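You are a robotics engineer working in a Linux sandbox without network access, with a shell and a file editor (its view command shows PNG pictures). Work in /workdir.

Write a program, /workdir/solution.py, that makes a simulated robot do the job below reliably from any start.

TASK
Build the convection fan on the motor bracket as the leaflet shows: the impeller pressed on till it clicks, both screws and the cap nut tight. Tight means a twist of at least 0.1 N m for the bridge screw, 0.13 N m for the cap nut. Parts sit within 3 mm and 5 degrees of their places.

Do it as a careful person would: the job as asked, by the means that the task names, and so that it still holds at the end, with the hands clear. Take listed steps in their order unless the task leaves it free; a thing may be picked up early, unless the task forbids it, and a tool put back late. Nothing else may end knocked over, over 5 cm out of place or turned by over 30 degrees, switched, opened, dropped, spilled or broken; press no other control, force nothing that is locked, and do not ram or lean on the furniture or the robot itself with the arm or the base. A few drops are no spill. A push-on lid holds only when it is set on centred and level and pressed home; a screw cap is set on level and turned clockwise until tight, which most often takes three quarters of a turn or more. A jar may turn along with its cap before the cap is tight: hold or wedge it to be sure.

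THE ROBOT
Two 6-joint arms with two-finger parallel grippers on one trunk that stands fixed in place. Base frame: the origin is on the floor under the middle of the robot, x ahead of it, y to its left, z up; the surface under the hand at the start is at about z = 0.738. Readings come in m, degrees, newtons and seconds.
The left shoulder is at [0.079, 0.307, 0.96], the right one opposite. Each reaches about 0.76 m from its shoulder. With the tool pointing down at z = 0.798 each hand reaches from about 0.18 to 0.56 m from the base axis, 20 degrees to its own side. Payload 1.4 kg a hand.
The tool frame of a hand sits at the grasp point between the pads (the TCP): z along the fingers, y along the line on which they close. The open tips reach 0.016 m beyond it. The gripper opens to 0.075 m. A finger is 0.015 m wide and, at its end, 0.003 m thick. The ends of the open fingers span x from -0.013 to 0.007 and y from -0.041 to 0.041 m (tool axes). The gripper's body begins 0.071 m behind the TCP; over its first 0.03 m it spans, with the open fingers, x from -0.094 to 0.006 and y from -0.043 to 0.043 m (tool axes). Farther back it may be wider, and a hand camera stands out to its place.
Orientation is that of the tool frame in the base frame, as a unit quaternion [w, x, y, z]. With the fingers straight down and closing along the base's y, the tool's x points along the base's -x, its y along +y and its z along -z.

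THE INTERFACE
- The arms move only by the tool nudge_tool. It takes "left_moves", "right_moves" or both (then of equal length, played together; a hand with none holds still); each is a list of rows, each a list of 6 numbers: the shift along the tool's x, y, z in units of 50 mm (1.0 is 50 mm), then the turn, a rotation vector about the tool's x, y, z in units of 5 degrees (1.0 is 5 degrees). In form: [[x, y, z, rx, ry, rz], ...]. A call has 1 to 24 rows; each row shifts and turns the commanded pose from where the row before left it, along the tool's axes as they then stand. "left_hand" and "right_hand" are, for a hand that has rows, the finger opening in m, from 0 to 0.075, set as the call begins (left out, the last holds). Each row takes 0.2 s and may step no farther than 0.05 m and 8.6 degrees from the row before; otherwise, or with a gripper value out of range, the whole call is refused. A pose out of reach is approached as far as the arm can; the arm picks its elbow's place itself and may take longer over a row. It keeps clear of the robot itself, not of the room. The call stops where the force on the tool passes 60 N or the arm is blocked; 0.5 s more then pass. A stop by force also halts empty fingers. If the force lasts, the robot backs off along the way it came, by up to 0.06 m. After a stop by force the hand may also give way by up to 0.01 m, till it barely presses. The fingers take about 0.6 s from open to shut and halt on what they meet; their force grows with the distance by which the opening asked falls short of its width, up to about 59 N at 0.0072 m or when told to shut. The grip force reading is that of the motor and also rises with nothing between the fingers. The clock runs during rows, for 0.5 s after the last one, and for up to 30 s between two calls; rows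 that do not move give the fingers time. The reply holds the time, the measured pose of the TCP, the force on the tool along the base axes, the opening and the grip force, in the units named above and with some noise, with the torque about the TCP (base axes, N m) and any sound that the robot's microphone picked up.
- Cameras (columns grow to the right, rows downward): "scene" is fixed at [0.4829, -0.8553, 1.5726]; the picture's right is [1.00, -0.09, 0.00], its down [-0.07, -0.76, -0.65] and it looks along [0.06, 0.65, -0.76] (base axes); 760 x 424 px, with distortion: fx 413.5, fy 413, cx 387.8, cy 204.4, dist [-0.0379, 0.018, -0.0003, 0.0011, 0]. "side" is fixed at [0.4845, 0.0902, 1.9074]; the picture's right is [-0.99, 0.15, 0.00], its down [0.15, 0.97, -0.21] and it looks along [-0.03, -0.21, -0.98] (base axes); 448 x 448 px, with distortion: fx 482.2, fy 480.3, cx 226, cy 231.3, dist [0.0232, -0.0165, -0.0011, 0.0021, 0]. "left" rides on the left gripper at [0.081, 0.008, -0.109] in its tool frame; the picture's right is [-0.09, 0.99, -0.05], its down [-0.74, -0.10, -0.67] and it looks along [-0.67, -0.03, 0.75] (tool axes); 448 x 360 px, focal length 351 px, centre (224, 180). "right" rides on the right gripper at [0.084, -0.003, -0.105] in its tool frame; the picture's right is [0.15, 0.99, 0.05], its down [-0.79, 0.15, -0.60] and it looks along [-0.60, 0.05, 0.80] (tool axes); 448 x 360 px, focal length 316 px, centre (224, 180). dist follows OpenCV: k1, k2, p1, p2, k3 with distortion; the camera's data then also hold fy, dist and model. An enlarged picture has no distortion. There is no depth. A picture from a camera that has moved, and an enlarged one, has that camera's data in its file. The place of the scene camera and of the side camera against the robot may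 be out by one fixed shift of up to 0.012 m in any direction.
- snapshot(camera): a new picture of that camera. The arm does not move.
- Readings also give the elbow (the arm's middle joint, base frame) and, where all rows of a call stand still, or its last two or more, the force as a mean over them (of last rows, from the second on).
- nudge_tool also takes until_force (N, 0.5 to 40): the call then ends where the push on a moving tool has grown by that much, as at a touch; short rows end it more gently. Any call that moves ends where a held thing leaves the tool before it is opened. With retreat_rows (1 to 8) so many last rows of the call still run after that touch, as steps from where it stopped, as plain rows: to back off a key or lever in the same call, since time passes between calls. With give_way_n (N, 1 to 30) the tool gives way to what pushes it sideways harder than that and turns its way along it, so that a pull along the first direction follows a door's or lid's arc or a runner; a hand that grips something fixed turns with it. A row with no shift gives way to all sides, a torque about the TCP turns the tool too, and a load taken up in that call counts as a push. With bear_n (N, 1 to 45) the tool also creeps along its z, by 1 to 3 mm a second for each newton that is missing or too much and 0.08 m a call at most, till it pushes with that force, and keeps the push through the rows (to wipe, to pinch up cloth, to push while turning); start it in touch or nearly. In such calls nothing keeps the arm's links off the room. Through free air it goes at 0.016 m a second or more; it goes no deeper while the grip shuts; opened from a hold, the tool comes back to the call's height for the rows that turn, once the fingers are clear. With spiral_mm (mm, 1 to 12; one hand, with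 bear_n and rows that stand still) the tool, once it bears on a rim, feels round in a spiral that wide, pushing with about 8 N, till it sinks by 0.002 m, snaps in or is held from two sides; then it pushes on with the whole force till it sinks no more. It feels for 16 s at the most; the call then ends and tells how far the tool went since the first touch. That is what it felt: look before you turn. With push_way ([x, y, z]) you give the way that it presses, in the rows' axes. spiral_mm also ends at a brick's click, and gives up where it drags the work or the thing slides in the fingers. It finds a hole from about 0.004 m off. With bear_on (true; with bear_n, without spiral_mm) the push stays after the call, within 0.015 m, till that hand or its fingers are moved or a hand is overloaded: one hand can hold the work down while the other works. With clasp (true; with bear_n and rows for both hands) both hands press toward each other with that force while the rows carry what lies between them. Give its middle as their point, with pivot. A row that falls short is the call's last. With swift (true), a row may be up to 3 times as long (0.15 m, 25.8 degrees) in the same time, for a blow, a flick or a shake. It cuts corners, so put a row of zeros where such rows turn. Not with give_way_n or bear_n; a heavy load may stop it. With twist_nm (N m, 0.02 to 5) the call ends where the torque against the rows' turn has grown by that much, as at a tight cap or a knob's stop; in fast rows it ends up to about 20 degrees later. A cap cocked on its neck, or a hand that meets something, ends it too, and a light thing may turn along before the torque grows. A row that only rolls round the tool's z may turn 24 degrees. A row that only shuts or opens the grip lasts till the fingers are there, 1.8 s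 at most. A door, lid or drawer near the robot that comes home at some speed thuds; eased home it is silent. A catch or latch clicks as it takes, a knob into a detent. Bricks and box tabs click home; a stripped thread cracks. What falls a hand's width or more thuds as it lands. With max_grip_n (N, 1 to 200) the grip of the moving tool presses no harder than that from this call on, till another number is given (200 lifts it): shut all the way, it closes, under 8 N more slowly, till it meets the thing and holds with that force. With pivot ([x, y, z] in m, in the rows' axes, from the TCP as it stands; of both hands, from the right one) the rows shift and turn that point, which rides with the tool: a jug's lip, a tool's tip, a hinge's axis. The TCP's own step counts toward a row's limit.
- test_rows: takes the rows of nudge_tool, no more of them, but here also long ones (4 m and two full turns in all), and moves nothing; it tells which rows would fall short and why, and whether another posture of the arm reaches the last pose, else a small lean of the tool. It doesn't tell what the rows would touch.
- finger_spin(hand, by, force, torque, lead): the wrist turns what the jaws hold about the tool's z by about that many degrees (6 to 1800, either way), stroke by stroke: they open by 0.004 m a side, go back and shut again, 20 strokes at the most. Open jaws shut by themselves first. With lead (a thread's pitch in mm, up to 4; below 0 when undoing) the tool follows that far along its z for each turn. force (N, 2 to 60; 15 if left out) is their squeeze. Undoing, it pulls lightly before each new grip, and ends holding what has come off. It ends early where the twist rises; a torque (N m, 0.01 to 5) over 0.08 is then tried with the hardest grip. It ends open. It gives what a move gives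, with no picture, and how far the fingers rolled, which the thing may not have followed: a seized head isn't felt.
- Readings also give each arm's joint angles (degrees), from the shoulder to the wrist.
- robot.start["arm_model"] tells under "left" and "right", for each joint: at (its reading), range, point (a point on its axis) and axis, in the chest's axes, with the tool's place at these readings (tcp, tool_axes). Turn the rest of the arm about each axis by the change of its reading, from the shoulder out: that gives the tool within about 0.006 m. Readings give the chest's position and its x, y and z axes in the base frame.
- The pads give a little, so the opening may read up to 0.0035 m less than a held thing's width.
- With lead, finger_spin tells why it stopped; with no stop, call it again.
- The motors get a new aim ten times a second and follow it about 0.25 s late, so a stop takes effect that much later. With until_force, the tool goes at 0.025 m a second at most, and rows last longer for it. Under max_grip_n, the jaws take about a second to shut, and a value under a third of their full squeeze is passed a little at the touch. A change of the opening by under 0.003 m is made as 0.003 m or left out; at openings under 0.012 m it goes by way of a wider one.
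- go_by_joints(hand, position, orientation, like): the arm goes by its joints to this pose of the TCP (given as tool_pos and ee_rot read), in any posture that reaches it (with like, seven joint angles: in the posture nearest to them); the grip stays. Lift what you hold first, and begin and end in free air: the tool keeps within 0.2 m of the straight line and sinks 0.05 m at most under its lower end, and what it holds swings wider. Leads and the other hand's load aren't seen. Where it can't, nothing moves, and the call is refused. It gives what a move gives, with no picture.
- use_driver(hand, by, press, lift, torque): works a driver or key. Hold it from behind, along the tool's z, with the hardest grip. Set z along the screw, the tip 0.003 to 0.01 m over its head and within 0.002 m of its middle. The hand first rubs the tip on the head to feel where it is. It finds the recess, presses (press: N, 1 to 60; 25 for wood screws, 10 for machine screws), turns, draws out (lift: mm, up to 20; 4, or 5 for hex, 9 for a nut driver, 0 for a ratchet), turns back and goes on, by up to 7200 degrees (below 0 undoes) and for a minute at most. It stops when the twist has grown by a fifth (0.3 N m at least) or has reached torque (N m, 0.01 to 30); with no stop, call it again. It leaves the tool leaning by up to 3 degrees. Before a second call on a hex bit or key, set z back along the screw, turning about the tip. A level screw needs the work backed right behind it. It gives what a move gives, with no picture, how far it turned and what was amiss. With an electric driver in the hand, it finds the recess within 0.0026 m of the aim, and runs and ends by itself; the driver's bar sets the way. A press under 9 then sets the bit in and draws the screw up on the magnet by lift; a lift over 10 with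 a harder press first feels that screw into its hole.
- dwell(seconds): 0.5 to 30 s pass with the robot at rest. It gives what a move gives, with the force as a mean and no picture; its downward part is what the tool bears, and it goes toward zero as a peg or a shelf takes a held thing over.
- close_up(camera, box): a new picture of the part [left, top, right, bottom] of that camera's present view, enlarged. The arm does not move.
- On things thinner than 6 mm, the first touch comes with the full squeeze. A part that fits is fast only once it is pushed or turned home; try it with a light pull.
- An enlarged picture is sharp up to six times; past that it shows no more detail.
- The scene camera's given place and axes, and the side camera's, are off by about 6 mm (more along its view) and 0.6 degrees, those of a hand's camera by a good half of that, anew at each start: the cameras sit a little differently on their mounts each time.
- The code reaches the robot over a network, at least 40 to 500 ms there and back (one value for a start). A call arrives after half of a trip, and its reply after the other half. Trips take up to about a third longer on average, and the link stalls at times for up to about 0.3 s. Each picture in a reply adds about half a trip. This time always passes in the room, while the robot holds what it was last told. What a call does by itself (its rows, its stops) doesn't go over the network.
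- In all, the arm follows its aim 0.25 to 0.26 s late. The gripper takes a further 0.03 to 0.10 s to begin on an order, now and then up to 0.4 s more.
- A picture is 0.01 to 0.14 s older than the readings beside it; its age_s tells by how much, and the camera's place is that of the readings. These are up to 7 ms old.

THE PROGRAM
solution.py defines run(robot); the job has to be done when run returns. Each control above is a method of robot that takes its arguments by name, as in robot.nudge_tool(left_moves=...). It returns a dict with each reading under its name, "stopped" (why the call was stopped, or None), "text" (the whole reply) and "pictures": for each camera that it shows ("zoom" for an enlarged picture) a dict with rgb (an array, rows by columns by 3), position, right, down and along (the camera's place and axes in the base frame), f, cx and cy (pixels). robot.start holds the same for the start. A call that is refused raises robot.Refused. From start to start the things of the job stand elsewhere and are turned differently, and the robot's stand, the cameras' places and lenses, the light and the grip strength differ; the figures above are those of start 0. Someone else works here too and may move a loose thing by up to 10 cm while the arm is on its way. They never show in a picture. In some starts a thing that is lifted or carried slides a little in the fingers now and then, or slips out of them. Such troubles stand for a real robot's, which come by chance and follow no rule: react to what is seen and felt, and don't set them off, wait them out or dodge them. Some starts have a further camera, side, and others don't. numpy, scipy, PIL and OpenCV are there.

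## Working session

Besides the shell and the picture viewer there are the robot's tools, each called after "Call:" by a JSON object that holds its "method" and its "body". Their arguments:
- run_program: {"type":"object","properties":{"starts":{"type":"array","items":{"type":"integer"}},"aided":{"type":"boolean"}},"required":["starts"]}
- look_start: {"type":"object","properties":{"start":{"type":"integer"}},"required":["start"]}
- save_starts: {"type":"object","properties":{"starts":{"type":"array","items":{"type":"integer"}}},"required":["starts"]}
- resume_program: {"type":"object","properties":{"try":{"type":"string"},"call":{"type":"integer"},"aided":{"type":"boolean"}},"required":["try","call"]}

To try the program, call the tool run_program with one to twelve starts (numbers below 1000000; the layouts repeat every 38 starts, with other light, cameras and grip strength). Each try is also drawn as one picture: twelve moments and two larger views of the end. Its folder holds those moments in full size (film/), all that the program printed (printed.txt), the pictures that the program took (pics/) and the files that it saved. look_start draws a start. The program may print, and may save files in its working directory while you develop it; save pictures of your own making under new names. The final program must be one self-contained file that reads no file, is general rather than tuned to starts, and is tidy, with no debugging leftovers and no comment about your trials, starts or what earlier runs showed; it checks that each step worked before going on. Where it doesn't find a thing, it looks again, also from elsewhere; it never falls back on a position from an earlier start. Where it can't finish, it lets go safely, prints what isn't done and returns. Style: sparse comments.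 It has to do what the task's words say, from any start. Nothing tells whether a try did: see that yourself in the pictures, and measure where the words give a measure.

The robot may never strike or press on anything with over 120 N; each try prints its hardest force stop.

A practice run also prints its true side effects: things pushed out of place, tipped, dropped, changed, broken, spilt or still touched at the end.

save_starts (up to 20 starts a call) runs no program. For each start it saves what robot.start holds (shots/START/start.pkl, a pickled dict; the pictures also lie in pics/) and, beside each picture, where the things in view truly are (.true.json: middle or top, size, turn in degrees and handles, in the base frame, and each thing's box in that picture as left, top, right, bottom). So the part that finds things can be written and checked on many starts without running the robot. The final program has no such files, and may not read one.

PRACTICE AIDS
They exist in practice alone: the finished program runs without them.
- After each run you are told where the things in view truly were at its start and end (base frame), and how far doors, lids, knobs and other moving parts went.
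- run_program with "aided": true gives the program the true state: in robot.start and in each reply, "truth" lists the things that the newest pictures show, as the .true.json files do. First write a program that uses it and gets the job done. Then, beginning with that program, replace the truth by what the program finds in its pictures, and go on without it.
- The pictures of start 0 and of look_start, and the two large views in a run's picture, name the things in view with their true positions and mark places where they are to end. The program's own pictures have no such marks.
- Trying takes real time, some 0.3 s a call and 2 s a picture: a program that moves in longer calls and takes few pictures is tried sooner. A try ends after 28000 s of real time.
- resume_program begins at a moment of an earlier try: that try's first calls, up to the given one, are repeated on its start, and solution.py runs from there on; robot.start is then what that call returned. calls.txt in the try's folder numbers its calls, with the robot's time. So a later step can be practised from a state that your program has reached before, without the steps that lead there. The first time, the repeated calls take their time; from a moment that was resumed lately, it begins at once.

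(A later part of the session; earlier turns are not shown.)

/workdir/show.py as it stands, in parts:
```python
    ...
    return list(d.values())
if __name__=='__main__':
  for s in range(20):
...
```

```bash
cd /workdir; cat > dev/base1.py <<'EOF'
import numpy as np, pickle, cv2, time
from scipy.spatial.transform import Rotation as Rot
np.set_printoptions(suppress=True,precision=4,linewidth=200)
def rv(v): return cv2.Rodrigues(np.array(v,float))[0]
def lg(R): return Rot.from_matrix(R).as_rotvec()
def quat(q): return Rot.from_quat([q[1],q[2],q[3],q[0]]).as_matrix()
DOWN=np.diag([-1.,1,-1])
def ori(yaw,tilt=0,side=0):
    return rv([0,0,np.radians(yaw)])@rv([0,-np.radians(tilt),0])@rv([np.radians(side),0,0])@DOWN
AX=np.array([[0,0,1],[0,1,0],[0,1,0],[0,1,0],[0,0,-1],[1,0,0]],float)
LK=np.array([[.02,0,0],[0,0,.264],[.245,0,.06],[.074,0,0],[0,0,0],[.1663,0,-.044]])
TOOL=np.array([[0,0,1],[0,1,0],[-1,0,0]],float)
def fk(q,base,jac=False):
    p=base.copy(); R=np.eye(3); O=[];A=[]
    for j in range(6):
        O.append(p);A.append(R@AX[j]); R=R@rv(AX[j]*q[j]); p=p+R@LK[j]
    if jac: return np.vstack([np.cross(A,p-np.array(O)).T,np.array(A).T])
    return p,R@TOOL
def ik(p,R,base):
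    R=R@TOOL.T; w=p-R@LK[5]-base
    q1=np.arctan2(w[1],w[0]); M=rv([0,0,-q1])@R
    pitch=np.arctan2(-M[2,0],M[0,0]); q5=-np.arcsin(M[1,0])
    N=(rv([0,pitch,0])@rv([0,0,-q5])).T@M; q6=np.arctan2(N[2,1],N[1,1])
    r=np.hypot(*w[:2])-.02-.074*np.cos(pitch); z=w[2]+.074*np.sin(pitch)
    a,b=.264,np.hypot(.245,.06); c=(r*r+z*z-a*a-b*b)/2/a/b
    e=np.arccos(np.clip(c,-1,1)); q2=np.arctan2(r,z)-np.arctan2(b*np.sin(e),a+b*np.cos(e)); q3=e-np.arctan2(.245,.06)
    return np.array([q1,q2,q3,pitch-q2-q3,q5,q6])
LOG=[]; PICS=[]
OUT=open('log.txt','w') if __name__!='base1' else None
def say(*a): print(*a,file=OUT,flush=True)
class Arm:
    def __init__(s,robot,side):
        s.robot=robot; s.side=side; s.r=robot.start; s.sg=1 if side=='right' else -1
        s.base=np.array([.06,-.3*s.sg,0])+s.r['chest position']
        s.cq=s.conv(s.r['arm_model'][side]['at'])
        s.cp,s.cR=fk(s.cq,s.base)
    def conv(s,j): return np.radians([s.sg*j[0],j[1],j[3]-90,j[4],s.sg*(j[5]-90),s.sg*j[6]])
    @property
    def p(s): return np.array(s.r[s.side+'_tool_pos'])
    @property
    def R(s): return quat(s.r[s.side+'_ee_rot'])
    @property
    def q(s):
        q=s.conv(s.r[s.side+'_joint angles']); p,R=fk(q,s.base); J=fk(q,s.base,True)
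        W=np.array([1/1e-4]*3+[1/2e-3]*3)
        return q+np.linalg.lstsq(np.vstack([J*W[:,None],np.eye(6)/1.7e-3]),np.r_[np.r_[s.p-p,lg(s.R@R.T)]*W,np.zeros(6)],rcond=None)[0]
    def row(s,p,R):
        r=np.r_[s.cR.T@(p-s.cp)/.05,np.degrees(lg(s.cR.T@R))/5]; s.cp,s.cR=np.array(p),R; s.cq=ik(s.cp,R,s.base)
        return [float(x) for x in r]
    def rows(s,p,R,step=.03,ang=7,n=None):
        p0,R0=s.cp,s.cR; d=np.array(p)-p0; w=lg(R0.T@R)
        n=n or int(max(1,np.ceil(np.linalg.norm(d)/step),np.ceil(np.degrees(np.linalg.norm(w))/ang)))
        return [s.row(p0+d*(i+1)/n,R0@rv(w*(i+1)/n)) for i in range(n)]
    def qrow(s,q): return s.row(*fk(q,s.base))
    def send(s,rows,hand=None,tag='',**kw):
        for i in range(0,len(rows),24):
            a={s.side+'_moves':rows[i:i+24]}
            if hand is not None: a[s.side+'_hand']=hand
            s.r=s.robot.nudge_tool(**a,**kw)
        s.show(tag)
        return s.r
    def show(s,tag):
        r=s.r
        say(tag,'t',r['t'],'p',s.p,'err',np.round((s.p-s.cp)*1e3,1),'dq',np.round(np.degrees(s.q-s.cq),2),'F',r[s.side+'_contact_force'],'w',r[s.side+'_grip_width'],r['stopped'] or '')
        LOG.append(dict(tag=tag,side=s.side,cq=s.cq.copy(),q=s.q,r={k:v for k,v in r.items() if k!='pictures'}))
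    def go(s,p,R=None,hand=None,tag='',step=.03,still=0,**kw):
        return s.send(s.rows(p,s.cR if R is None else R,step)+[[0.]*6]*still,hand,tag,**kw)
    def pic(s,tag,box=None,cam=None):
        cam=cam or s.side
        r=s.robot.snapshot(camera=cam) if box is None else s.robot.close_up(camera=cam,box=[int(b) for b in box])
        c=dict(r['pictures'][cam if box is None else 'zoom']); c.update(tag=tag,q=s.q,cq=s.cq.copy(),side=s.side,cam=cam,base=s.base,w=s.r[s.side+'_grip_width'],truth=r.get('truth'))
        PICS.append(c); cv2.imwrite(f'{tag}.png',c['rgb'][...,::-1]); return c
    def zoom(s,tag,c,P,rad):
        u,z=proj(c,P); H,W=c['rgb'].shape[:2]; h=max(rad/z*c['f'],H/12); w=h*W/H
        u=np.clip(u,[w,h],[W-w,H-h])
        return s.pic(tag,np.clip([u[0]-w,u[1]-h,u[0]+w,u[1]+h],0,[W,H,W,H]),c['cam'])
def proj(c,P):
    v=np.array([c['right'],c['down'],c['along']])@(np.array(P)-c['position'])
    return v[:2]/v[2]*c['f']+[c['cx'],c['cy']],v[2]
def run(robot):
    try: main(robot)
    finally: pickle.dump((LOG,PICS),open('log.pkl','wb'))
EOF
cat > dev/e2.py <<'EOF'
def main(robot):
    A=Arm(robot,'right')
    A.go([.44,-.2,.88],ori(10,10),tag='go',still=3)
    q0=A.cq.copy()
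    amp=np.radians([1,2,2,2,2,1])
    for k in list(range(1,13))+list(range(11,-13,-1))+list(range(-11,1)):
        A.send([A.qrow(q0+amp*k/12)],tag=f'ramp {k}')
    rng=np.random.default_rng(0)
    d=np.radians([.4,1.1,.8,1.1,.8,.2])
    for mode in range(4):
        for i in range(5):
            q=q0+rng.normal(size=6)*np.radians(1.5)
            if mode==0: a=np.linspace(2,0,12)*(-1)**np.arange(12)
            if mode==1: a=np.linspace(3,0,24)*(-1)**np.arange(24)
            if mode==2: a=np.repeat(np.r_[np.linspace(1.8,.6,11),0]*(-1)**np.arange(12),2)
            if mode==3: a=np.zeros(24)
            A.send([A.qrow(q)],tag='pre')
            A.send([A.qrow(q+d*x*np.array([1,1,-1,1,1,1])) for x in a],tag=f'dither {mode}')
    c=A.pic('scene',cam='scene')
    A.zoom('grip',c,A.p+[-.04,0,.07],.11)
    A.pic('h')
    A.go([.44,-.2,.88],ori(-10,0),tag='go',still=3,hand=.02)
    A.zoom('grip2',c,A.p+[-.04,0,.07],.11)
    A.zoom('grip2b',c,A.p+[-.01,0,.02],.05)
    A.pic('h2')
    A.go([.44,-.2,.88],ori(70,0),tag='go',still=3,hand=.02)
    A.zoom('grip3',c,A.p+[0,0,.07],.11)
    A.go([.44,-.2,.88],ori(-90,0),tag='go',still=3,hand=.02)
    A.zoom('grip4',c,A.p+[0,0,.07],.11)
    A.zoom('grip4b',c,A.p+[0,0,.02],.05)
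    for t in robot.start['truth']:
        if t['name'] in('motor rotor','motor bracket','fan impeller','fiber washer','cooling disc'): A.zoom(t['name'].split()[1],c,t['centre'],.05)
EOF
cat dev/base1.py dev/e2.py > solution.py
```

```text
(no output)
```

Call:
{"method": "run_program", "body": {"starts": [5], "aided": true}}

```text
start 5: the program crashed; ended at 65 s after 61 calls; force stops 0; side effects: none; picture: runs/006_start5/film.png
truly, at the start (base frame, m): motor bracket middle [0.524, -0.02, 0.769], turned 173.0 degrees; long spacer middle [0.329, -0.099, 0.748], turned 17.0 degrees; short spacer middle [0.455, 0.245, 0.746], turned 118.0 degrees; long spacer middle [0.382, 0.024, 0.748], turned 166.0 degrees; short spacer middle [0.56, -0.202, 0.746], turned 73.0 degrees; motor rotor middle [0.316, 0.03, 0.8], turned -81.0 degrees; motor stator middle [0.454, 0.412, 0.755], turned -13.0 degrees; thrust bush middle [0.49, 0.216, 0.745], turned -61.0 degrees; bearing bridge middle [0.383, -0.191, 0.745], turned 10.0 degrees; cooling disc middle [0.378, -0.078, 0.746], turned -90.0 degrees; shaft collar middle [0.385, -0.151, 0.746], turned -99.0 degrees; fiber washer middle [0.367, -0.326, 0.754], turned -105.0 degrees; bridge screw middle [0.468, 0.128, 0.744], turned 74.0 degrees; bridge screw middle [0.505, 0.288, 0.744], turned 56.0 degrees; fan impeller middle [0.553, -0.325, 0.749], turned 155.0 degrees; cap nut middle [0.473, -0.167, 0.749], turned -172.0 degrees
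truly, at the end (base frame, m): motor bracket middle [0.524, -0.02, 0.769], turned 173.0 degrees; long spacer middle [0.329, -0.099, 0.748], turned 17.0 degrees; short spacer middle [0.455, 0.245, 0.746], turned 118.0 degrees; long spacer middle [0.382, 0.024, 0.748], turned 166.0 degrees; short spacer middle [0.56, -0.202, 0.746], turned 73.0 degrees; motor rotor middle [0.316, 0.03, 0.8], turned -81.0 degrees; motor stator middle [0.454, 0.412, 0.755], turned -13.0 degrees; thrust bush middle [0.49, 0.216, 0.745], turned -61.0 degrees; bearing bridge middle [0.383, -0.191, 0.745], turned 10.0 degrees; cooling disc middle [0.378, -0.078, 0.746], turned -90.0 degrees; shaft collar middle [0.385, -0.151, 0.746], turned -99.0 degrees; fiber washer middle [0.367, -0.326, 0.754], turned -105.0 degrees; bridge screw middle [0.468, 0.128, 0.744], turned 74.0 degrees; bridge screw middle [0.505, 0.288, 0.744], turned 56.0 degrees; fan impeller middle [0.553, -0.325, 0.749], turned 155.0 degrees; cap nut middle [0.473, -0.167, 0.749], turned -172.0 degrees
Traceback (most recent call last):
  File "solution.py", line 81, in run
    try: main(robot)
         ~~~~^^^^^^^
  File "solution.py", line 100, in main
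    A.send([A.qrow(q+d*x*np.array([1,1,-1,1,1,1])) for x in a],tag=f'dither {mode}')
    ~~~~~~^^^^^^^^^^^^^^^^^^^^^^^^^^^^^^^^^^^^^^^^^^^^^^^^^^^^^^^^^^^^^^^^^^^^^^^^^^
  File "solution.py", line 59, in send
    s.r=s.robot.nudge_tool(**a,**kw)
        ~~~~~~~~~~~~~~~~~~^^^^^^^^^^
Refused: row 2 steps farther than a row can; nothing moved
```

```bash
cd /workdir; D=$(ls -d runs/* | tail -1); sed -e 's/ t .*err/ err/' -e 's/ w .*//' $D/log.txt; cat > mont.py <<'EOF'
import sys,cv2,numpy as np,os
def mont(files,out,cols=2,label=True,scale=1):
    I=[cv2.imread(f) if isinstance(f,str) else f for f in files]
    if scale!=1: I=[cv2.resize(i,None,fx=scale,fy=scale,interpolation=cv2.INTER_AREA if scale<1 else cv2.INTER_CUBIC) for i in I]
    h=max(i.shape[0] for i in I); w=max(i.shape[1] for i in I)
    W=np.zeros((h*((len(I)+cols-1)//cols),w*cols,3),np.uint8)
    for k,i in enumerate(I):
        i=i.copy()
        if label and isinstance(files[k],str): cv2.putText(i,os.path.basename(files[k])[:-4],(3,13),0,.45,(0,255,255),1)
        W[k//cols*h:k//cols*h+i.shape[0],k%cols*w:k%cols*w+i.shape[1]]=i
    cv2.imwrite(out,W)
if __name__=='__main__': mont(sys.argv[3:],'/workdir/pics/m.png',int(sys.argv[1]),scale=float(sys.argv[2]))
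EOF
python3 mont.py 2 1 $D/{grip,grip2,grip2b,grip3,grip4,grip4b,h2,rotor}.png
```

```text
go err [-8.1  1.1  3.5] dq [ 0.26 -1.21  1.03  0.86 -0.25  0.77] F [-2.4, 0.2, -0.3]
ramp 1 err [-5.3  1.8  5.2] dq [ 0.22 -1.34  0.83  0.48 -0.38  0.7 ] F [0.0, 0.5, 1.0]
ramp 2 err [-3.6  2.2  6.4] dq [ 0.17 -1.43  0.67  0.32 -0.51  0.63] F [-2.1, -0.9, -0.3]
ramp 3 err [-1.7  2.7  8.2] dq [ 0.09 -1.59  0.49  0.14 -0.68  0.55] F [1.0, -0.1, 1.4]
ramp 4 err [0.1 2.9 9. ] dq [ 0.03 -1.62  0.33 -0.07 -0.76  0.47] F [0.4, -0.5, 0.5]
ramp 5 err [1.7 2.7 9.4] dq [ 0.06 -1.61  0.21 -0.25 -0.51  0.37] F [-0.5, 0.7, 1.0]
ramp 6 err [3.  2.7 9.8] dq [ 0.03 -1.59  0.06 -0.38 -0.46  0.36] F [-0.3, -0.5, 0.6]
ramp 7 err [4.5 1.9 7.9] dq [-0.18 -1.17 -0.17 -0.49 -0.57  0.23] F [-1.0, -0.2, 0.3]
ramp 8 err [6.  2.8 9.5] dq [-0.17 -1.33 -0.32 -0.62 -0.74  0.13] F [-0.1, 0.4, 1.2]
ramp 9 err [7.3 2.7 9.6] dq [-0.18 -1.27 -0.47 -0.75 -0.61  0.13] F [0.0, -0.4, 0.7]
ramp 10 err [ 8.2  2.5 10.6] dq [-0.27 -1.33 -0.63 -0.69 -0.7   0.05] F [-1.4, -0.1, 0.5]
ramp 11 err [ 8.7  2.5 10.5] dq [-0.35 -1.32 -0.65 -0.77 -0.85 -0.03] F [-0.5, -0.6, 0.8]
ramp 12 err [7.  1.4 9.3] dq [-0.38 -1.44 -0.2  -0.85 -0.73 -0.14] F [0.7, -0.8, 0.9]
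ramp 11 err [4.4 0.1 7.6] dq [-0.34 -1.29  0.04 -0.57 -0.41 -0.03] F [-0.9, -1.0, 0.1]
ramp 10 err [ 2.6 -0.3  6.1] dq [-0.27 -1.13  0.2  -0.4  -0.28 -0.01] F [-0.6, -1.1, 0.0]
ramp 9 err [ 0.9 -0.7  4.7] dq [-0.19 -0.97  0.33 -0.24 -0.1   0.13] F [-0.6, -0.6, 0.1]
ramp 8 err [-1.  -1.   3.1] dq [-0.11 -0.81  0.51 -0.06  0.07  0.21] F [-2.1, -0.9, 0.4]
ramp 7 err [-2.7 -1.3  1.5] dq [-0.01 -0.66  0.67  0.07  0.23  0.25] F [-0.7, -1.5, 0.3]
ramp 6 err [-4.5 -2.2 -0.1] dq [-0.04 -0.5   0.84  0.24  0.3   0.28] F [-1.4, -0.2, 0.7]
ramp 5 err [-5.9 -3.1 -1.5] dq [-0.07 -0.34  0.95  0.43  0.46  0.37] F [-1.2, -0.8, -0.2]
ramp 4 err [-6.4 -3.3 -2.3] dq [ 0.01 -0.22  0.96  0.49  0.65  0.44] F [-0.8, 0.9, -0.2]
ramp 3 err [-7.8 -3.5 -4. ] dq [ 0.09 -0.06  1.13  0.56  0.83  0.52] F [-1.9, -1.3, -0.3]
ramp 2 err [-8.2 -3.  -4.7] dq [0.07 0.09 1.04 0.69 0.59 0.62] F [-2.1, 0.6, -1.3]
ramp 1 err [-8.8 -2.8 -6. ] dq [0.17 0.22 1.15 0.61 0.73 0.7 ] F [-0.7, 0.5, -0.4]
ramp 0 err [-10.4  -2.9  -7.7] dq [0.23 0.37 1.31 0.74 0.8  0.78] F [-0.8, -0.1, -1.3]
ramp -1 err [-10.   -1.8  -7.9] dq [0.27 0.54 1.08 0.83 0.57 0.8 ] F [0.0, 0.1, -0.3]
ramp -2 err [-11.3  -1.9  -9.2] dq [0.37 0.71 1.11 1.05 0.75 0.84] F [-1.1, 0.1, -0.4]
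ramp -3 err [-11.5  -1.7 -10.1] dq [0.39 0.85 1.08 1.08 0.7  0.74] F [-1.3, -0.6, -1.1]
ramp -4 err [-10.7  -1.2 -10.3] dq [0.37 1.01 0.86 1.1  0.52 0.57] F [-0.6, -0.2, -0.2]
ramp -5 err [-10.1  -0.9 -11.3] dq [0.43 1.17 0.81 0.97 0.62 0.63] F [0.7, 0.1, -1.1]
ramp -6 err [-11.2  -0.6 -12.6] dq [0.5  1.3  0.9  1.06 0.6  0.67] F [-0.6, 0.4, -0.7]
ramp -7 err [-11.5  -0.4 -13.8] dq [0.58 1.49 0.86 1.13 0.78 0.8 ] F [-0.9, 0.4, -1.0]
ramp -8 err [-12.4  -0.4 -15.3] dq [0.57 1.65 0.95 1.18 0.63 0.69] F [-1.3, -0.3, -1.4]
ramp -9 err [-12.4  -0.7 -16.8] dq [0.57 1.75 1.1  1.   0.77 0.74] F [0.6, 1.6, -1.3]
ramp -10 err [-12.6  -0.8 -17.7] dq [0.61 1.9  1.04 1.09 0.91 0.8 ] F [0.3, 0.4, -0.8]
ramp -11 err [-12.2  -1.8 -17.5] dq [0.36 1.74 1.21 0.92 0.66 0.63] F [0.4, 0.6, -1.9]
ramp -12 err [-12.8  -2.  -18.3] dq [0.4  1.81 1.24 1.03 0.73 0.59] F [-0.7, 0.7, -1.2]
ramp -11 err [-10.4  -1.2 -15.4] dq [0.36 1.6  0.95 0.85 0.57 0.53] F [0.3, 1.1, -1.2]
ramp -10 err [ -8.4  -0.9 -13.5] dq [0.28 1.46 0.76 0.62 0.41 0.45] F [0.4, 0.1, -1.6]
ramp -9 err [ -6.7  -0.5 -11.6] dq [0.23 1.29 0.61 0.45 0.3  0.44] F [0.7, 0.2, -0.9]
ramp -8 err [-5.1  0.  -9.7] dq [0.2  1.14 0.45 0.28 0.15 0.37] F [0.7, 0.8, -0.9]
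ramp -7 err [-3.3 -0.2 -8. ] dq [ 0.03  1.    0.29  0.13 -0.03  0.31] F [0.1, 0.2, 0.1]
ramp -6 err [-1.7  0.3 -6.1] dq [ 0.03  0.83  0.12 -0.03 -0.13  0.2 ] F [0.6, 0.6, -0.9]
ramp -5 err [ 0.   0.7 -4.3] dq [-0.04  0.67 -0.03 -0.2  -0.3   0.13] F [0.8, -0.5, 0.6]
ramp -4 err [ 1.6  1.7 -2.5] dq [ 0.04  0.52 -0.2  -0.37 -0.34  0.01] F [2.5, 0.5, 0.1]
ramp -3 err [ 3.4  1.8 -0.8] dq [-0.07  0.37 -0.38 -0.52 -0.5  -0.09] F [1.7, -1.4, 0.3]
ramp -2 err [5.1 1.9 0.9] dq [-0.18  0.21 -0.5  -0.7  -0.65 -0.13] F [0.4, 0.1, 0.3]
ramp -1 err [6.4 2.4 2.2] dq [-0.15  0.06 -0.59 -0.88 -0.65 -0.17] F [1.1, 0.3, 0.4]
ramp 0 err [7.1 2.3 3.3] dq [-0.23 -0.1  -0.61 -0.95 -0.79 -0.31] F [1.9, -0.9, 0.6]
pre err [ 8.1 -0.9  2.6] dq [-0.37  0.11 -0.8  -0.81 -0.04 -0.66] F [1.5, -0.3, 0.2]
dither 0 err [ 0.3 -1.5 -0.1] dq [-0.16  0.1  -0.12  0.13  0.01 -0.56] F [0.5, 0.8, 0.5]
pre err [-9.2 -3.9  3.3] dq [-0.1  -1.32  1.26  1.17  0.15 -0.04] F [-1.4, -0.6, -0.6]
dither 0 err [-2.2 -2.1 -0.8] dq [-0.14 -0.13  0.39  0.18  0.12 -0.06] F [0.4, 0.1, -0.2]
pre err [ -5.3  -1.6 -14.7] dq [-0.11  1.48  1.08 -0.52 -0.02  0.27] F [1.3, -0.8, -1.9]
dither 0 err [-2.7 -2.2 -8.1] dq [-0.21  1.16  0.04  0.33  0.11  0.27] F [0.4, -0.2, -0.6]
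pre err [10.5  2.   8. ] dq [ 0.   -0.6  -1.06 -0.95  0.13 -0.54] F [-0.5, 1.1, 0.2]
dither 0 err [ 1.1 -0.8  3. ] dq [-0.06 -0.38 -0.14  0.12  0.1  -0.45] F [-0.4, -0.5, 1.0]
pre err [-11.3  -6.4  -9.6] dq [-0.46  0.99  0.71  1.74 -0.08 -0.22] F [-0.9, -0.2, -1.5]
dither 0 err [-4.6 -2.3 -7.9] dq [-0.07  1.02  0.23  0.55  0.1  -0.26] F [-0.6, 1.0, -1.0]
pre err [ 5.1  3.6 -6.4] dq [ 0.14  1.36 -0.6  -1.06 -0.61 -0.53] F [2.5, 0.9, -0.3][ WARN:0@0.006] global loadsave.cpp:275 findDecoder imread_('runs/006_start5/grip.png'): can't open/read file: check file path/integrity
[ WARN:0@0.006] global loadsave.cpp:275 findDecoder imread_('runs/006_start5/grip2.png'): can't open/read file: check file path/integrity
[ WARN:0@0.006] global loadsave.cpp:275 findDecoder imread_('runs/006_start5/grip2b.png'): can't open/read file: check file path/integrity
[ WARN:0@0.006] global loadsave.cpp:275 findDecoder imread_('runs/006_start5/grip3.png'): can't open/read file: check file path/integrity
[ WARN:0@0.006] global loadsave.cpp:275 findDecoder imread_('runs/006_start5/grip4.png'): can't open/read file: check file path/integrity
[ WARN:0@0.006] global loadsave.cpp:275 findDecoder imread_('runs/006_start5/grip4b.png'): can't open/read file: check file path/integrity
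[ WARN:0@0.006] global loadsave.cpp:275 findDecoder imread_('runs/006_start5/h2.png'): can't open/read file: check file path/integrity
[ WARN:0@0.006] global loadsave.cpp:275 findDecoder imread_('runs/006_start5/rotor.png'): can't open/read file: check file path/integrity
Traceback (most recent call last):
  File "/workdir/mont.py", line 12, in <module>
    if __name__=='__main__': mont(sys.argv[3:],'/workdir/pics/m.png',int(sys.argv[1]),scale=float(sys.argv[2]))
                             ~~~~^^^^^^^^^^^^^^^^^^^^^^^^^^^^^^^^^^^^^^^^^^^^^^^^^^^^^^^^^^^^^^^^^^^^^^^^^^^^^^
  File "/workdir/mont.py", line 5, in mont
    h=max(i.shape[0] for i in I); w=max(i.shape[1] for i in I)
  File "/workdir/mont.py", line 5, in <genexpr>
    h=max(i.shape[0] for i in I); w=max(i.shape[1] for i in I)
          ^^^^^^^
AttributeError: 'NoneType' object has no attribute 'shape'
```

View /workdir/pics/m.png

```text
The path /workdir/pics/m.png does not exist. Please provide a valid path.
```

```bash
cd /workdir; cat > dev/e2.py <<'EOF'
def main(robot):
    A=Arm(robot,'right')
    A.go([.44,-.2,.88],ori(10,10),tag='go',still=3)
    d=np.radians([.4,1.4,.8,.9,.6,.55])
    rng=np.random.default_rng(0)
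    for i in range(24):
        q0=A.q
        if i%2==0: P=np.array([.44,-.2,.86])+rng.normal(size=3)*.003*[1,1,0]; p=P+[0,0,.02]
        else: p=P
        q=ik(p,ori(10,10),A.base); sg=np.sign(q-q0)*(abs(q-q0)>np.radians(.05))
        n=4 if i<12 else 10
        A.send([A.qrow(q0+(q-q0)*k/n+sg*d) for k in range(n+1)]+[[0.]*6]*2,tag='ff')
        say('   ',np.round(np.degrees(q-q0),2),np.round(np.degrees(A.q-q),2),np.round((A.p-p)*1e3,1))
    c=A.pic('scene',cam='scene')
    A.zoom('grip',c,A.p+[-.04,0,.07],.11)
    A.pic('h')
    A.go([.44,-.2,.88],ori(-20,0),tag='go',still=3,hand=.02)
    A.zoom('grip2',c,A.p+[-.04,0,.07],.11)
    A.zoom('grip2b',c,A.p+[-.01,0,.02],.05)
    A.pic('h2')
    A.go([.44,-.2,.88],ori(70,0),tag='go',still=3,hand=.02)
    A.zoom('grip3',c,A.p+[0,0,.07],.11)
    A.go([.44,-.2,.88],ori(-90,0),tag='go',still=3,hand=.02)
    A.zoom('grip4',c,A.p+[0,0,.07],.11)
    A.zoom('grip4b',c,A.p+[0,0,.02],.05)
    for t in robot.start['truth']:
        if t['name'] in('motor rotor','motor bracket','fan impeller','fiber washer','cooling disc'): A.zoom(t['name'].split()[1],c,t['centre'],.05)
EOF
cat dev/base1.py dev/e2.py > solution.py
```

```text
(no output)
```

Call:
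{"method": "run_program", "body": {"starts": [5], "aided": true}}

```text
start 5: the program ran to its end; ended at 83 s after 43 calls; force stops 0; side effects: none; picture: runs/007_start5/film.png
truly, at the start (base frame, m): motor bracket middle [0.524, -0.02, 0.769], turned 173.0 degrees; long spacer middle [0.329, -0.099, 0.748], turned 17.0 degrees; short spacer middle [0.455, 0.245, 0.746], turned 118.0 degrees; long spacer middle [0.382, 0.024, 0.748], turned 166.0 degrees; short spacer middle [0.56, -0.202, 0.746], turned 73.0 degrees; motor rotor middle [0.316, 0.03, 0.8], turned -81.0 degrees; motor stator middle [0.454, 0.412, 0.755], turned -13.0 degrees; thrust bush middle [0.49, 0.216, 0.745], turned -61.0 degrees; bearing bridge middle [0.383, -0.191, 0.745], turned 10.0 degrees; cooling disc middle [0.378, -0.078, 0.746], turned -90.0 degrees; shaft collar middle [0.385, -0.151, 0.746], turned -99.0 degrees; fiber washer middle [0.367, -0.326, 0.754], turned -105.0 degrees; bridge screw middle [0.468, 0.128, 0.744], turned 74.0 degrees; bridge screw middle [0.505, 0.288, 0.744], turned 56.0 degrees; fan impeller middle [0.553, -0.325, 0.749], turned 155.0 degrees; cap nut middle [0.473, -0.167, 0.749], turned -172.0 degrees
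truly, at the end (base frame, m): motor bracket middle [0.524, -0.02, 0.769], turned 173.0 degrees; long spacer middle [0.329, -0.099, 0.748], turned 17.0 degrees; short spacer middle [0.455, 0.245, 0.746], turned 118.0 degrees; long spacer middle [0.382, 0.024, 0.748], turned 166.0 degrees; short spacer middle [0.56, -0.202, 0.746], turned 73.0 degrees; motor rotor middle [0.316, 0.03, 0.8], turned -81.0 degrees; motor stator middle [0.454, 0.412, 0.755], turned -13.0 degrees; thrust bush middle [0.49, 0.216, 0.745], turned -61.0 degrees; bearing bridge middle [0.383, -0.191, 0.745], turned 10.0 degrees; cooling disc middle [0.378, -0.078, 0.746], turned -90.0 degrees; shaft collar middle [0.385, -0.151, 0.746], turned -99.0 degrees; fiber washer middle [0.367, -0.326, 0.754], turned -105.0 degrees; bridge screw middle [0.468, 0.128, 0.744], turned 74.0 degrees; bridge screw middle [0.505, 0.288, 0.744], turned 56.0 degrees; fan impeller middle [0.553, -0.325, 0.749], turned 155.0 degrees; cap nut middle [0.473, -0.167, 0.749], turned -172.0 degrees
```

```bash
cd /workdir; D=$(ls -d runs/* | tail -1); grep '^  ' $D/log.txt; python3 mont.py 2 1 $D/{grip,grip2,grip2b,grip3,grip4,grip4b,h2,rotor}.png
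```

```text
    [-0.31  1.39 -1.27 -0.56  0.34 -0.72] [-0.    0.25  0.35 -0.06 -0.12  0.09] [-2.  -0.1 -3.1]
    [ 0.    1.04  2.38 -3.97  0.12 -0.09] [ 0.12  0.04 -0.04 -0.14  0.01  0.03] [ 0.5  1.  -0.1]
    [-0.28 -1.42 -2.57  4.12 -0.03 -0.19] [ 0.12  0.3   0.47  0.07 -0.04  0.12] [-3.4  0.2 -3.9]
    [-0.12  1.    2.26 -4.1   0.04 -0.12] [ 0.08  0.19 -0.37  0.51 -0.13  0.15] [-0.6  0.9  0.3]
    [ 0.4  -0.49 -3.91  4.08  0.22  0.32] [-0.01  0.19  0.53  0.02 -0.04 -0.19] [-3.1 -0.9 -3.5]
    [ 0.01  1.08  2.21 -4.03  0.04  0.19] [-0.08  0.27 -0.02 -0.16 -0.12 -0.17] [ 0.4 -0.2 -1.7]
    [-0.29 -3.41  0.16  3.17  0.06 -0.19] [ 0.    0.38 -0.07 -0.07  0.01  0.06] [ 0.1  0.1 -2.2]
    [-0.    0.95  2.78 -3.98 -0.01 -0.06] [ 0.06  0.1   0.4  -0.34 -0.13  0.09] [-1.2  0.6 -2.3]
    [ 0.22 -2.02 -2.21  4.08  0.18  0.19] [ 0.06  0.35  0.25  0.18 -0.04  0.04] [-2.7 -0.1 -3.3]
    [-0.06  0.99  2.45 -4.23  0.04 -0.04] [-0.19  0.45 -0.53  0.35 -0.13  0.04] [ 1.  -0.6 -0.7]
    [-0.12 -0.86 -3.6   4.19  0.08 -0.34] [-0.05  0.59  0.15  0.25  0.03 -0.11] [-2.5 -1.2 -4.4]
    [ 0.05  0.73  2.57 -4.28 -0.03  0.11] [ 0.13  0.52 -0.84  0.51 -0.04  0.07] [1.4 1.4 0.1]
    [ 0.4  -0.86 -3.39  4.06  0.14  0.45] [ 0.04  0.32  0.5  -0.02  0.04 -0.08] [-3.  -0.7 -4.2]
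    [-0.04  0.97  2.23 -4.   -0.04  0.08] [-0.01  0.2  -0.27  0.13 -0.13 -0.11] [ 0.6  0.4 -0.2]
    [-0.78 -1.17 -2.96  4.06 -0.01 -0.68] [ 0.04  0.48  0.3   0.19 -0.01 -0.09] [-3.1 -0.5 -4.4]
    [-0.04  0.79  2.44 -4.21  0.01  0.09] [ 0.13  0.17 -0.29  0.28 -0.04 -0.  ] [-0.1  1.   0.1]
    [ 0.23 -1.61 -2.19  3.65  0.1   0.35] [ 0.1   0.65  0.02  0.35  0.11 -0.25] [-2.5 -0.5 -4.3]
    [-0.1   0.63  2.72 -4.37 -0.11  0.25] [-0.22  0.16 -0.18  0.17 -0.14 -0.19] [ 0.3 -1.2 -0.3]
    [ 0.18 -2.68 -0.66  3.19  0.14  0.15] [ 0.08  0.29  0.39 -0.22  0.02 -0.14] [-1.6 -0.  -3.5]
    [-0.08  1.04  2.33 -3.82 -0.02  0.14] [-0.16  0.08  0.09 -0.25 -0.01 -0.04] [ 0.7 -0.9 -0.9]
    [ 0.27 -1.42 -2.78  4.28  0.03  0.15] [-0.01  0.18  0.69 -0.23 -0.06 -0.18] [-3.  -0.8 -4.1]
    [ 0.01  1.14  2.03 -3.81  0.06  0.18] [-0.08  0.15 -0.16  0.06  0.02 -0.17] [ 0.5 -0.6 -0.3]
    [ 0.08 -0.42 -4.17  4.54 -0.01  0.17] [ 0.01  0.17  0.23  0.   -0.   -0.18] [-1.4 -0.4 -2.1]
    [-0.01  1.12  2.5  -4.03  0.    0.18] [-0.11  0.01  0.08 -0.3  -0.01 -0.14] [ 1.  -0.6 -0.4]
```

View /workdir/pics/m.png

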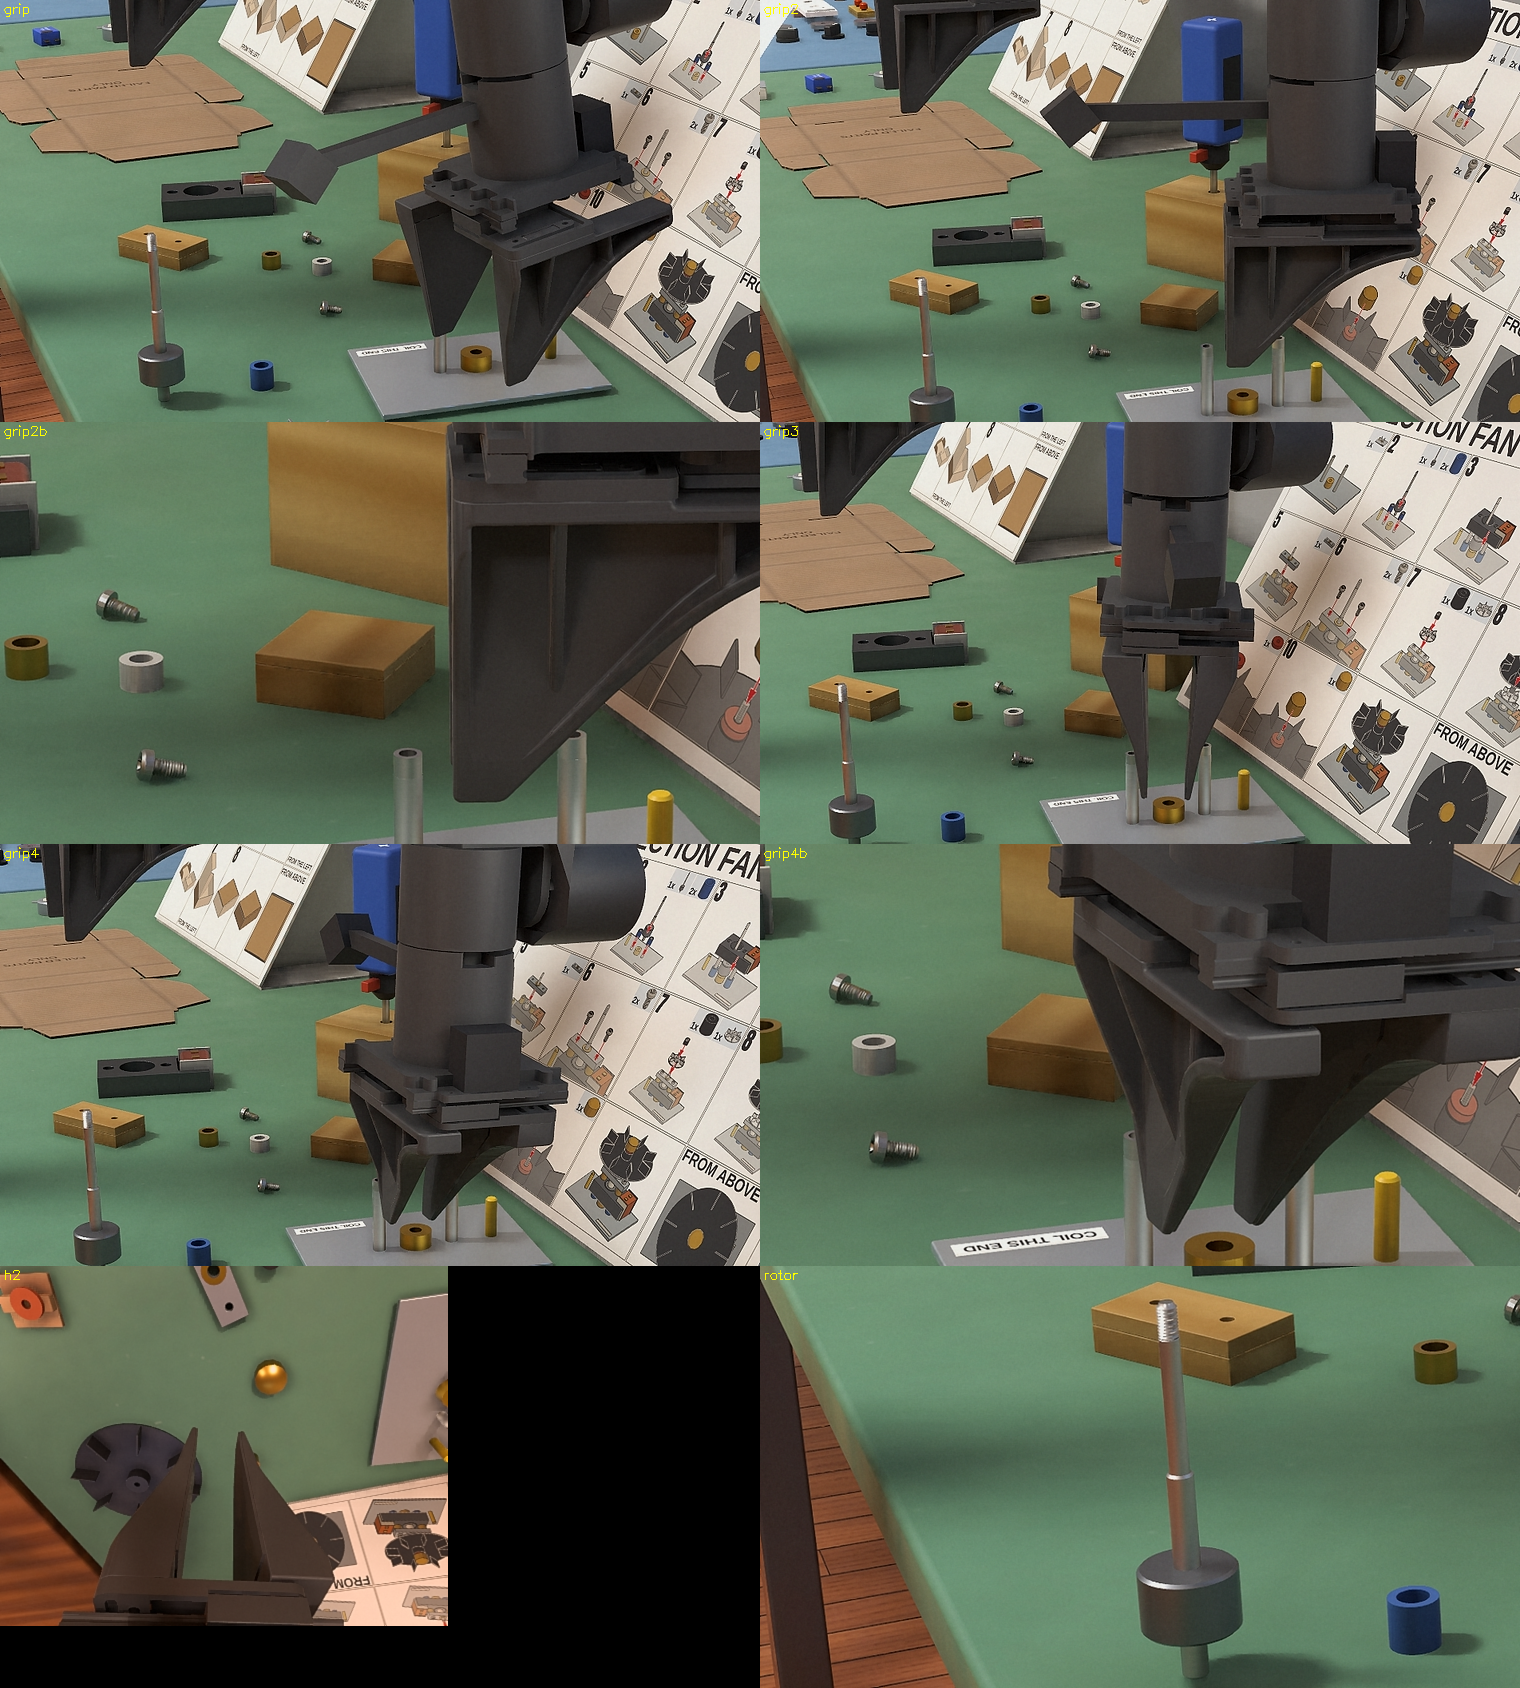

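```bash
cd /workdir; cat > dev/e3.py <<'EOF'
def main(robot):
    A=Arm(robot,'right'); B=Arm(robot,'left')
    T={}
    for t in robot.start['truth']: T.setdefault(t['name'],[]).append(np.array(t['centre']))
    def look(A,P,h,yaw=0,tilt=10,side=0,dx=0):
        az=np.degrees(np.arctan2(*(P-A.base)[1::-1]))
        R=ori(az+yaw,tilt,side); p=P-R@np.array([-.5*(h-.05)+dx,0,h])
        A.go(p+[0,0,.005],R,still=3,tag='look')
    br=T['motor bracket'][0]-[0,0,.02]
    k=0
    for h,yaw,tilt,side,dx in [(.2,0,0,0,0),(.16,0,0,0,0),(.13,0,0,0,0),(.13,0,15,0,0),(.15,0,30,0,0),(.15,0,-10,0,0),(.15,40,0,0,0),(.15,80,0,0,0),(.15,80,15,0,0),(.15,40,15,0,0),(.15,0,10,20,0),(.15,0,10,-20,0),(.15,-40,0,0,0),(.15,-80,0,0,0),(.15,-80,15,0,0),(.15,-40,15,0,0),(.13,0,0,0,0),(.1,0,0,0,-.01),(.1,0,20,0,-.01),(.13,0,0,0,0)]:
        look(A,br,h,yaw,tilt,side,dx); c=A.pic(f'br{k}'); A.zoom(f'brz{k}',c,br+[0,0,.01],.06); k+=1
    for n in ['long spacer','cooling disc','fan impeller','shaft collar','fiber washer','short spacer','bearing bridge','motor stator']:
        P=T[n][-1]
        A.go(A.cp+[0,0,.03],tag='up')
        look(A,P,.13); c=A.pic(n.replace(' ','_')+'0')
        for j,(h,tilt) in enumerate([(.05,0),(.05,20)]):
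            if n in('long spacer','motor stator'): tilt+=10; h+=.01
            look(A,P,h,0,tilt,dx=-.015); c=A.pic(n.replace(' ','_')+str(j+1))
            A.zoom(n.replace(' ','_')+'z'+str(j+1),c,P,.04 if n[0] in 'cbm' else .025)
        look(A,P,.13)
    A.go([.3,-.3,.95],ori(0))
    for n in ['thrust bush','cap nut','motor rotor']:
        P=T[n][-1]
        for j,(h,tilt) in enumerate([(.13,25),(.06,25)]):
            if n=='cap nut': tilt=35
            if n=='motor rotor': h+=.04
            if j==1 and n=='cap nut': continue
            if j==0: B.go([B.cp[0],B.cp[1],.98]); B.go([P[0]-.1,P[1],.98],ori(0,25))
            if n!='motor rotor': continue
            look(B,P,h,0,tilt,dx=-.015); c=B.pic(n.replace(' ','_')+str(j+1))
            B.zoom(n.replace(' ','_')+'z'+str(j+1),c,P+[0,0,.04],.025)
            B.zoom('screwz'+str(j+1),c,T['bridge screw'][0],.025)
EOF
cat dev/base1.py dev/e3.py > solution.py
```

```text
(no output)
```

Call:
{"method": "run_program", "body": {"starts": [1], "aided": true}}

```text
start 1: the program ran to its end; ended at 170 s after 155 calls; force stops 0; side effects: none; picture: runs/008_start1/film.png
truly, at the start (base frame, m): motor bracket middle [0.436, -0.187, 0.764], turned 14.0 degrees; long spacer middle [0.51, 0.034, 0.743], turned -102.0 degrees; short spacer middle [0.263, -0.265, 0.741], turned -142.0 degrees; long spacer middle [0.564, -0.216, 0.743], turned -2.0 degrees; short spacer middle [0.306, -0.421, 0.741], turned -109.0 degrees; motor rotor middle [0.404, 0.12, 0.795], turned -72.0 degrees; motor stator middle [0.459, -0.027, 0.75], turned -132.0 degrees; thrust bush middle [0.566, 0.203, 0.74], turned -174.0 degrees; bearing bridge middle [0.311, -0.133, 0.74], turned 23.0 degrees; cooling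 disc middle [0.528, -0.287, 0.741], turned 175.0 degrees; shaft collar middle [0.317, -0.359, 0.741], turned -96.0 degrees; fiber washer middle [0.272, -0.324, 0.751], turned -87.0 degrees; bridge screw middle [0.415, 0.183, 0.739], turned 18.0 degrees; bridge screw middle [0.36, 0.164, 0.739], turned 124.0 degrees; fan impeller middle [0.465, -0.417, 0.744], turned -4.0 degrees; cap nut middle [0.665, 0.22, 0.744], turned 19.0 degrees
truly, at the end (base frame, m): motor bracket middle [0.436, -0.187, 0.764], turned 14.0 degrees; long spacer middle [0.51, 0.034, 0.743], turned -102.0 degrees; short spacer middle [0.263, -0.265, 0.741], turned -142.0 degrees; long spacer middle [0.564, -0.216, 0.743], turned -2.0 degrees; short spacer middle [0.306, -0.421, 0.741], turned -109.0 degrees; motor rotor middle [0.404, 0.12, 0.795], turned -72.0 degrees; motor stator middle [0.456, -0.026, 0.75], turned -134.0 degrees; thrust bush middle [0.566, 0.203, 0.74], turned -174.0 degrees; bearing bridge middle [0.311, -0.133, 0.74], turned 23.0 degrees; cooling disc middle [0.528, -0.287, 0.741], turned 175.0 degrees; shaft collar middle [0.317, -0.359, 0.741], turned -96.0 degrees; fiber washer middle [0.272, -0.324, 0.751], turned -87.0 degrees; bridge screw middle [0.415, 0.183, 0.739], turned 18.0 degrees; bridge screw middle [0.36, 0.164, 0.739], turned 124.0 degrees; fan impeller middle [0.465, -0.417, 0.744], turned -4.0 degrees; cap nut middle [0.665, 0.22, 0.744], turned 19.0 degrees
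```

```bash
cd /workdir; D=$(ls -d runs/* | tail -1); python3 mont.py 4 1 $D/*[a-df-z][a-z]z2.png $D/bearing_bridgez1.png $D/{br2,brz2,brz18,br7,fan_impellerz1}.png
```

```text
(no output)
```

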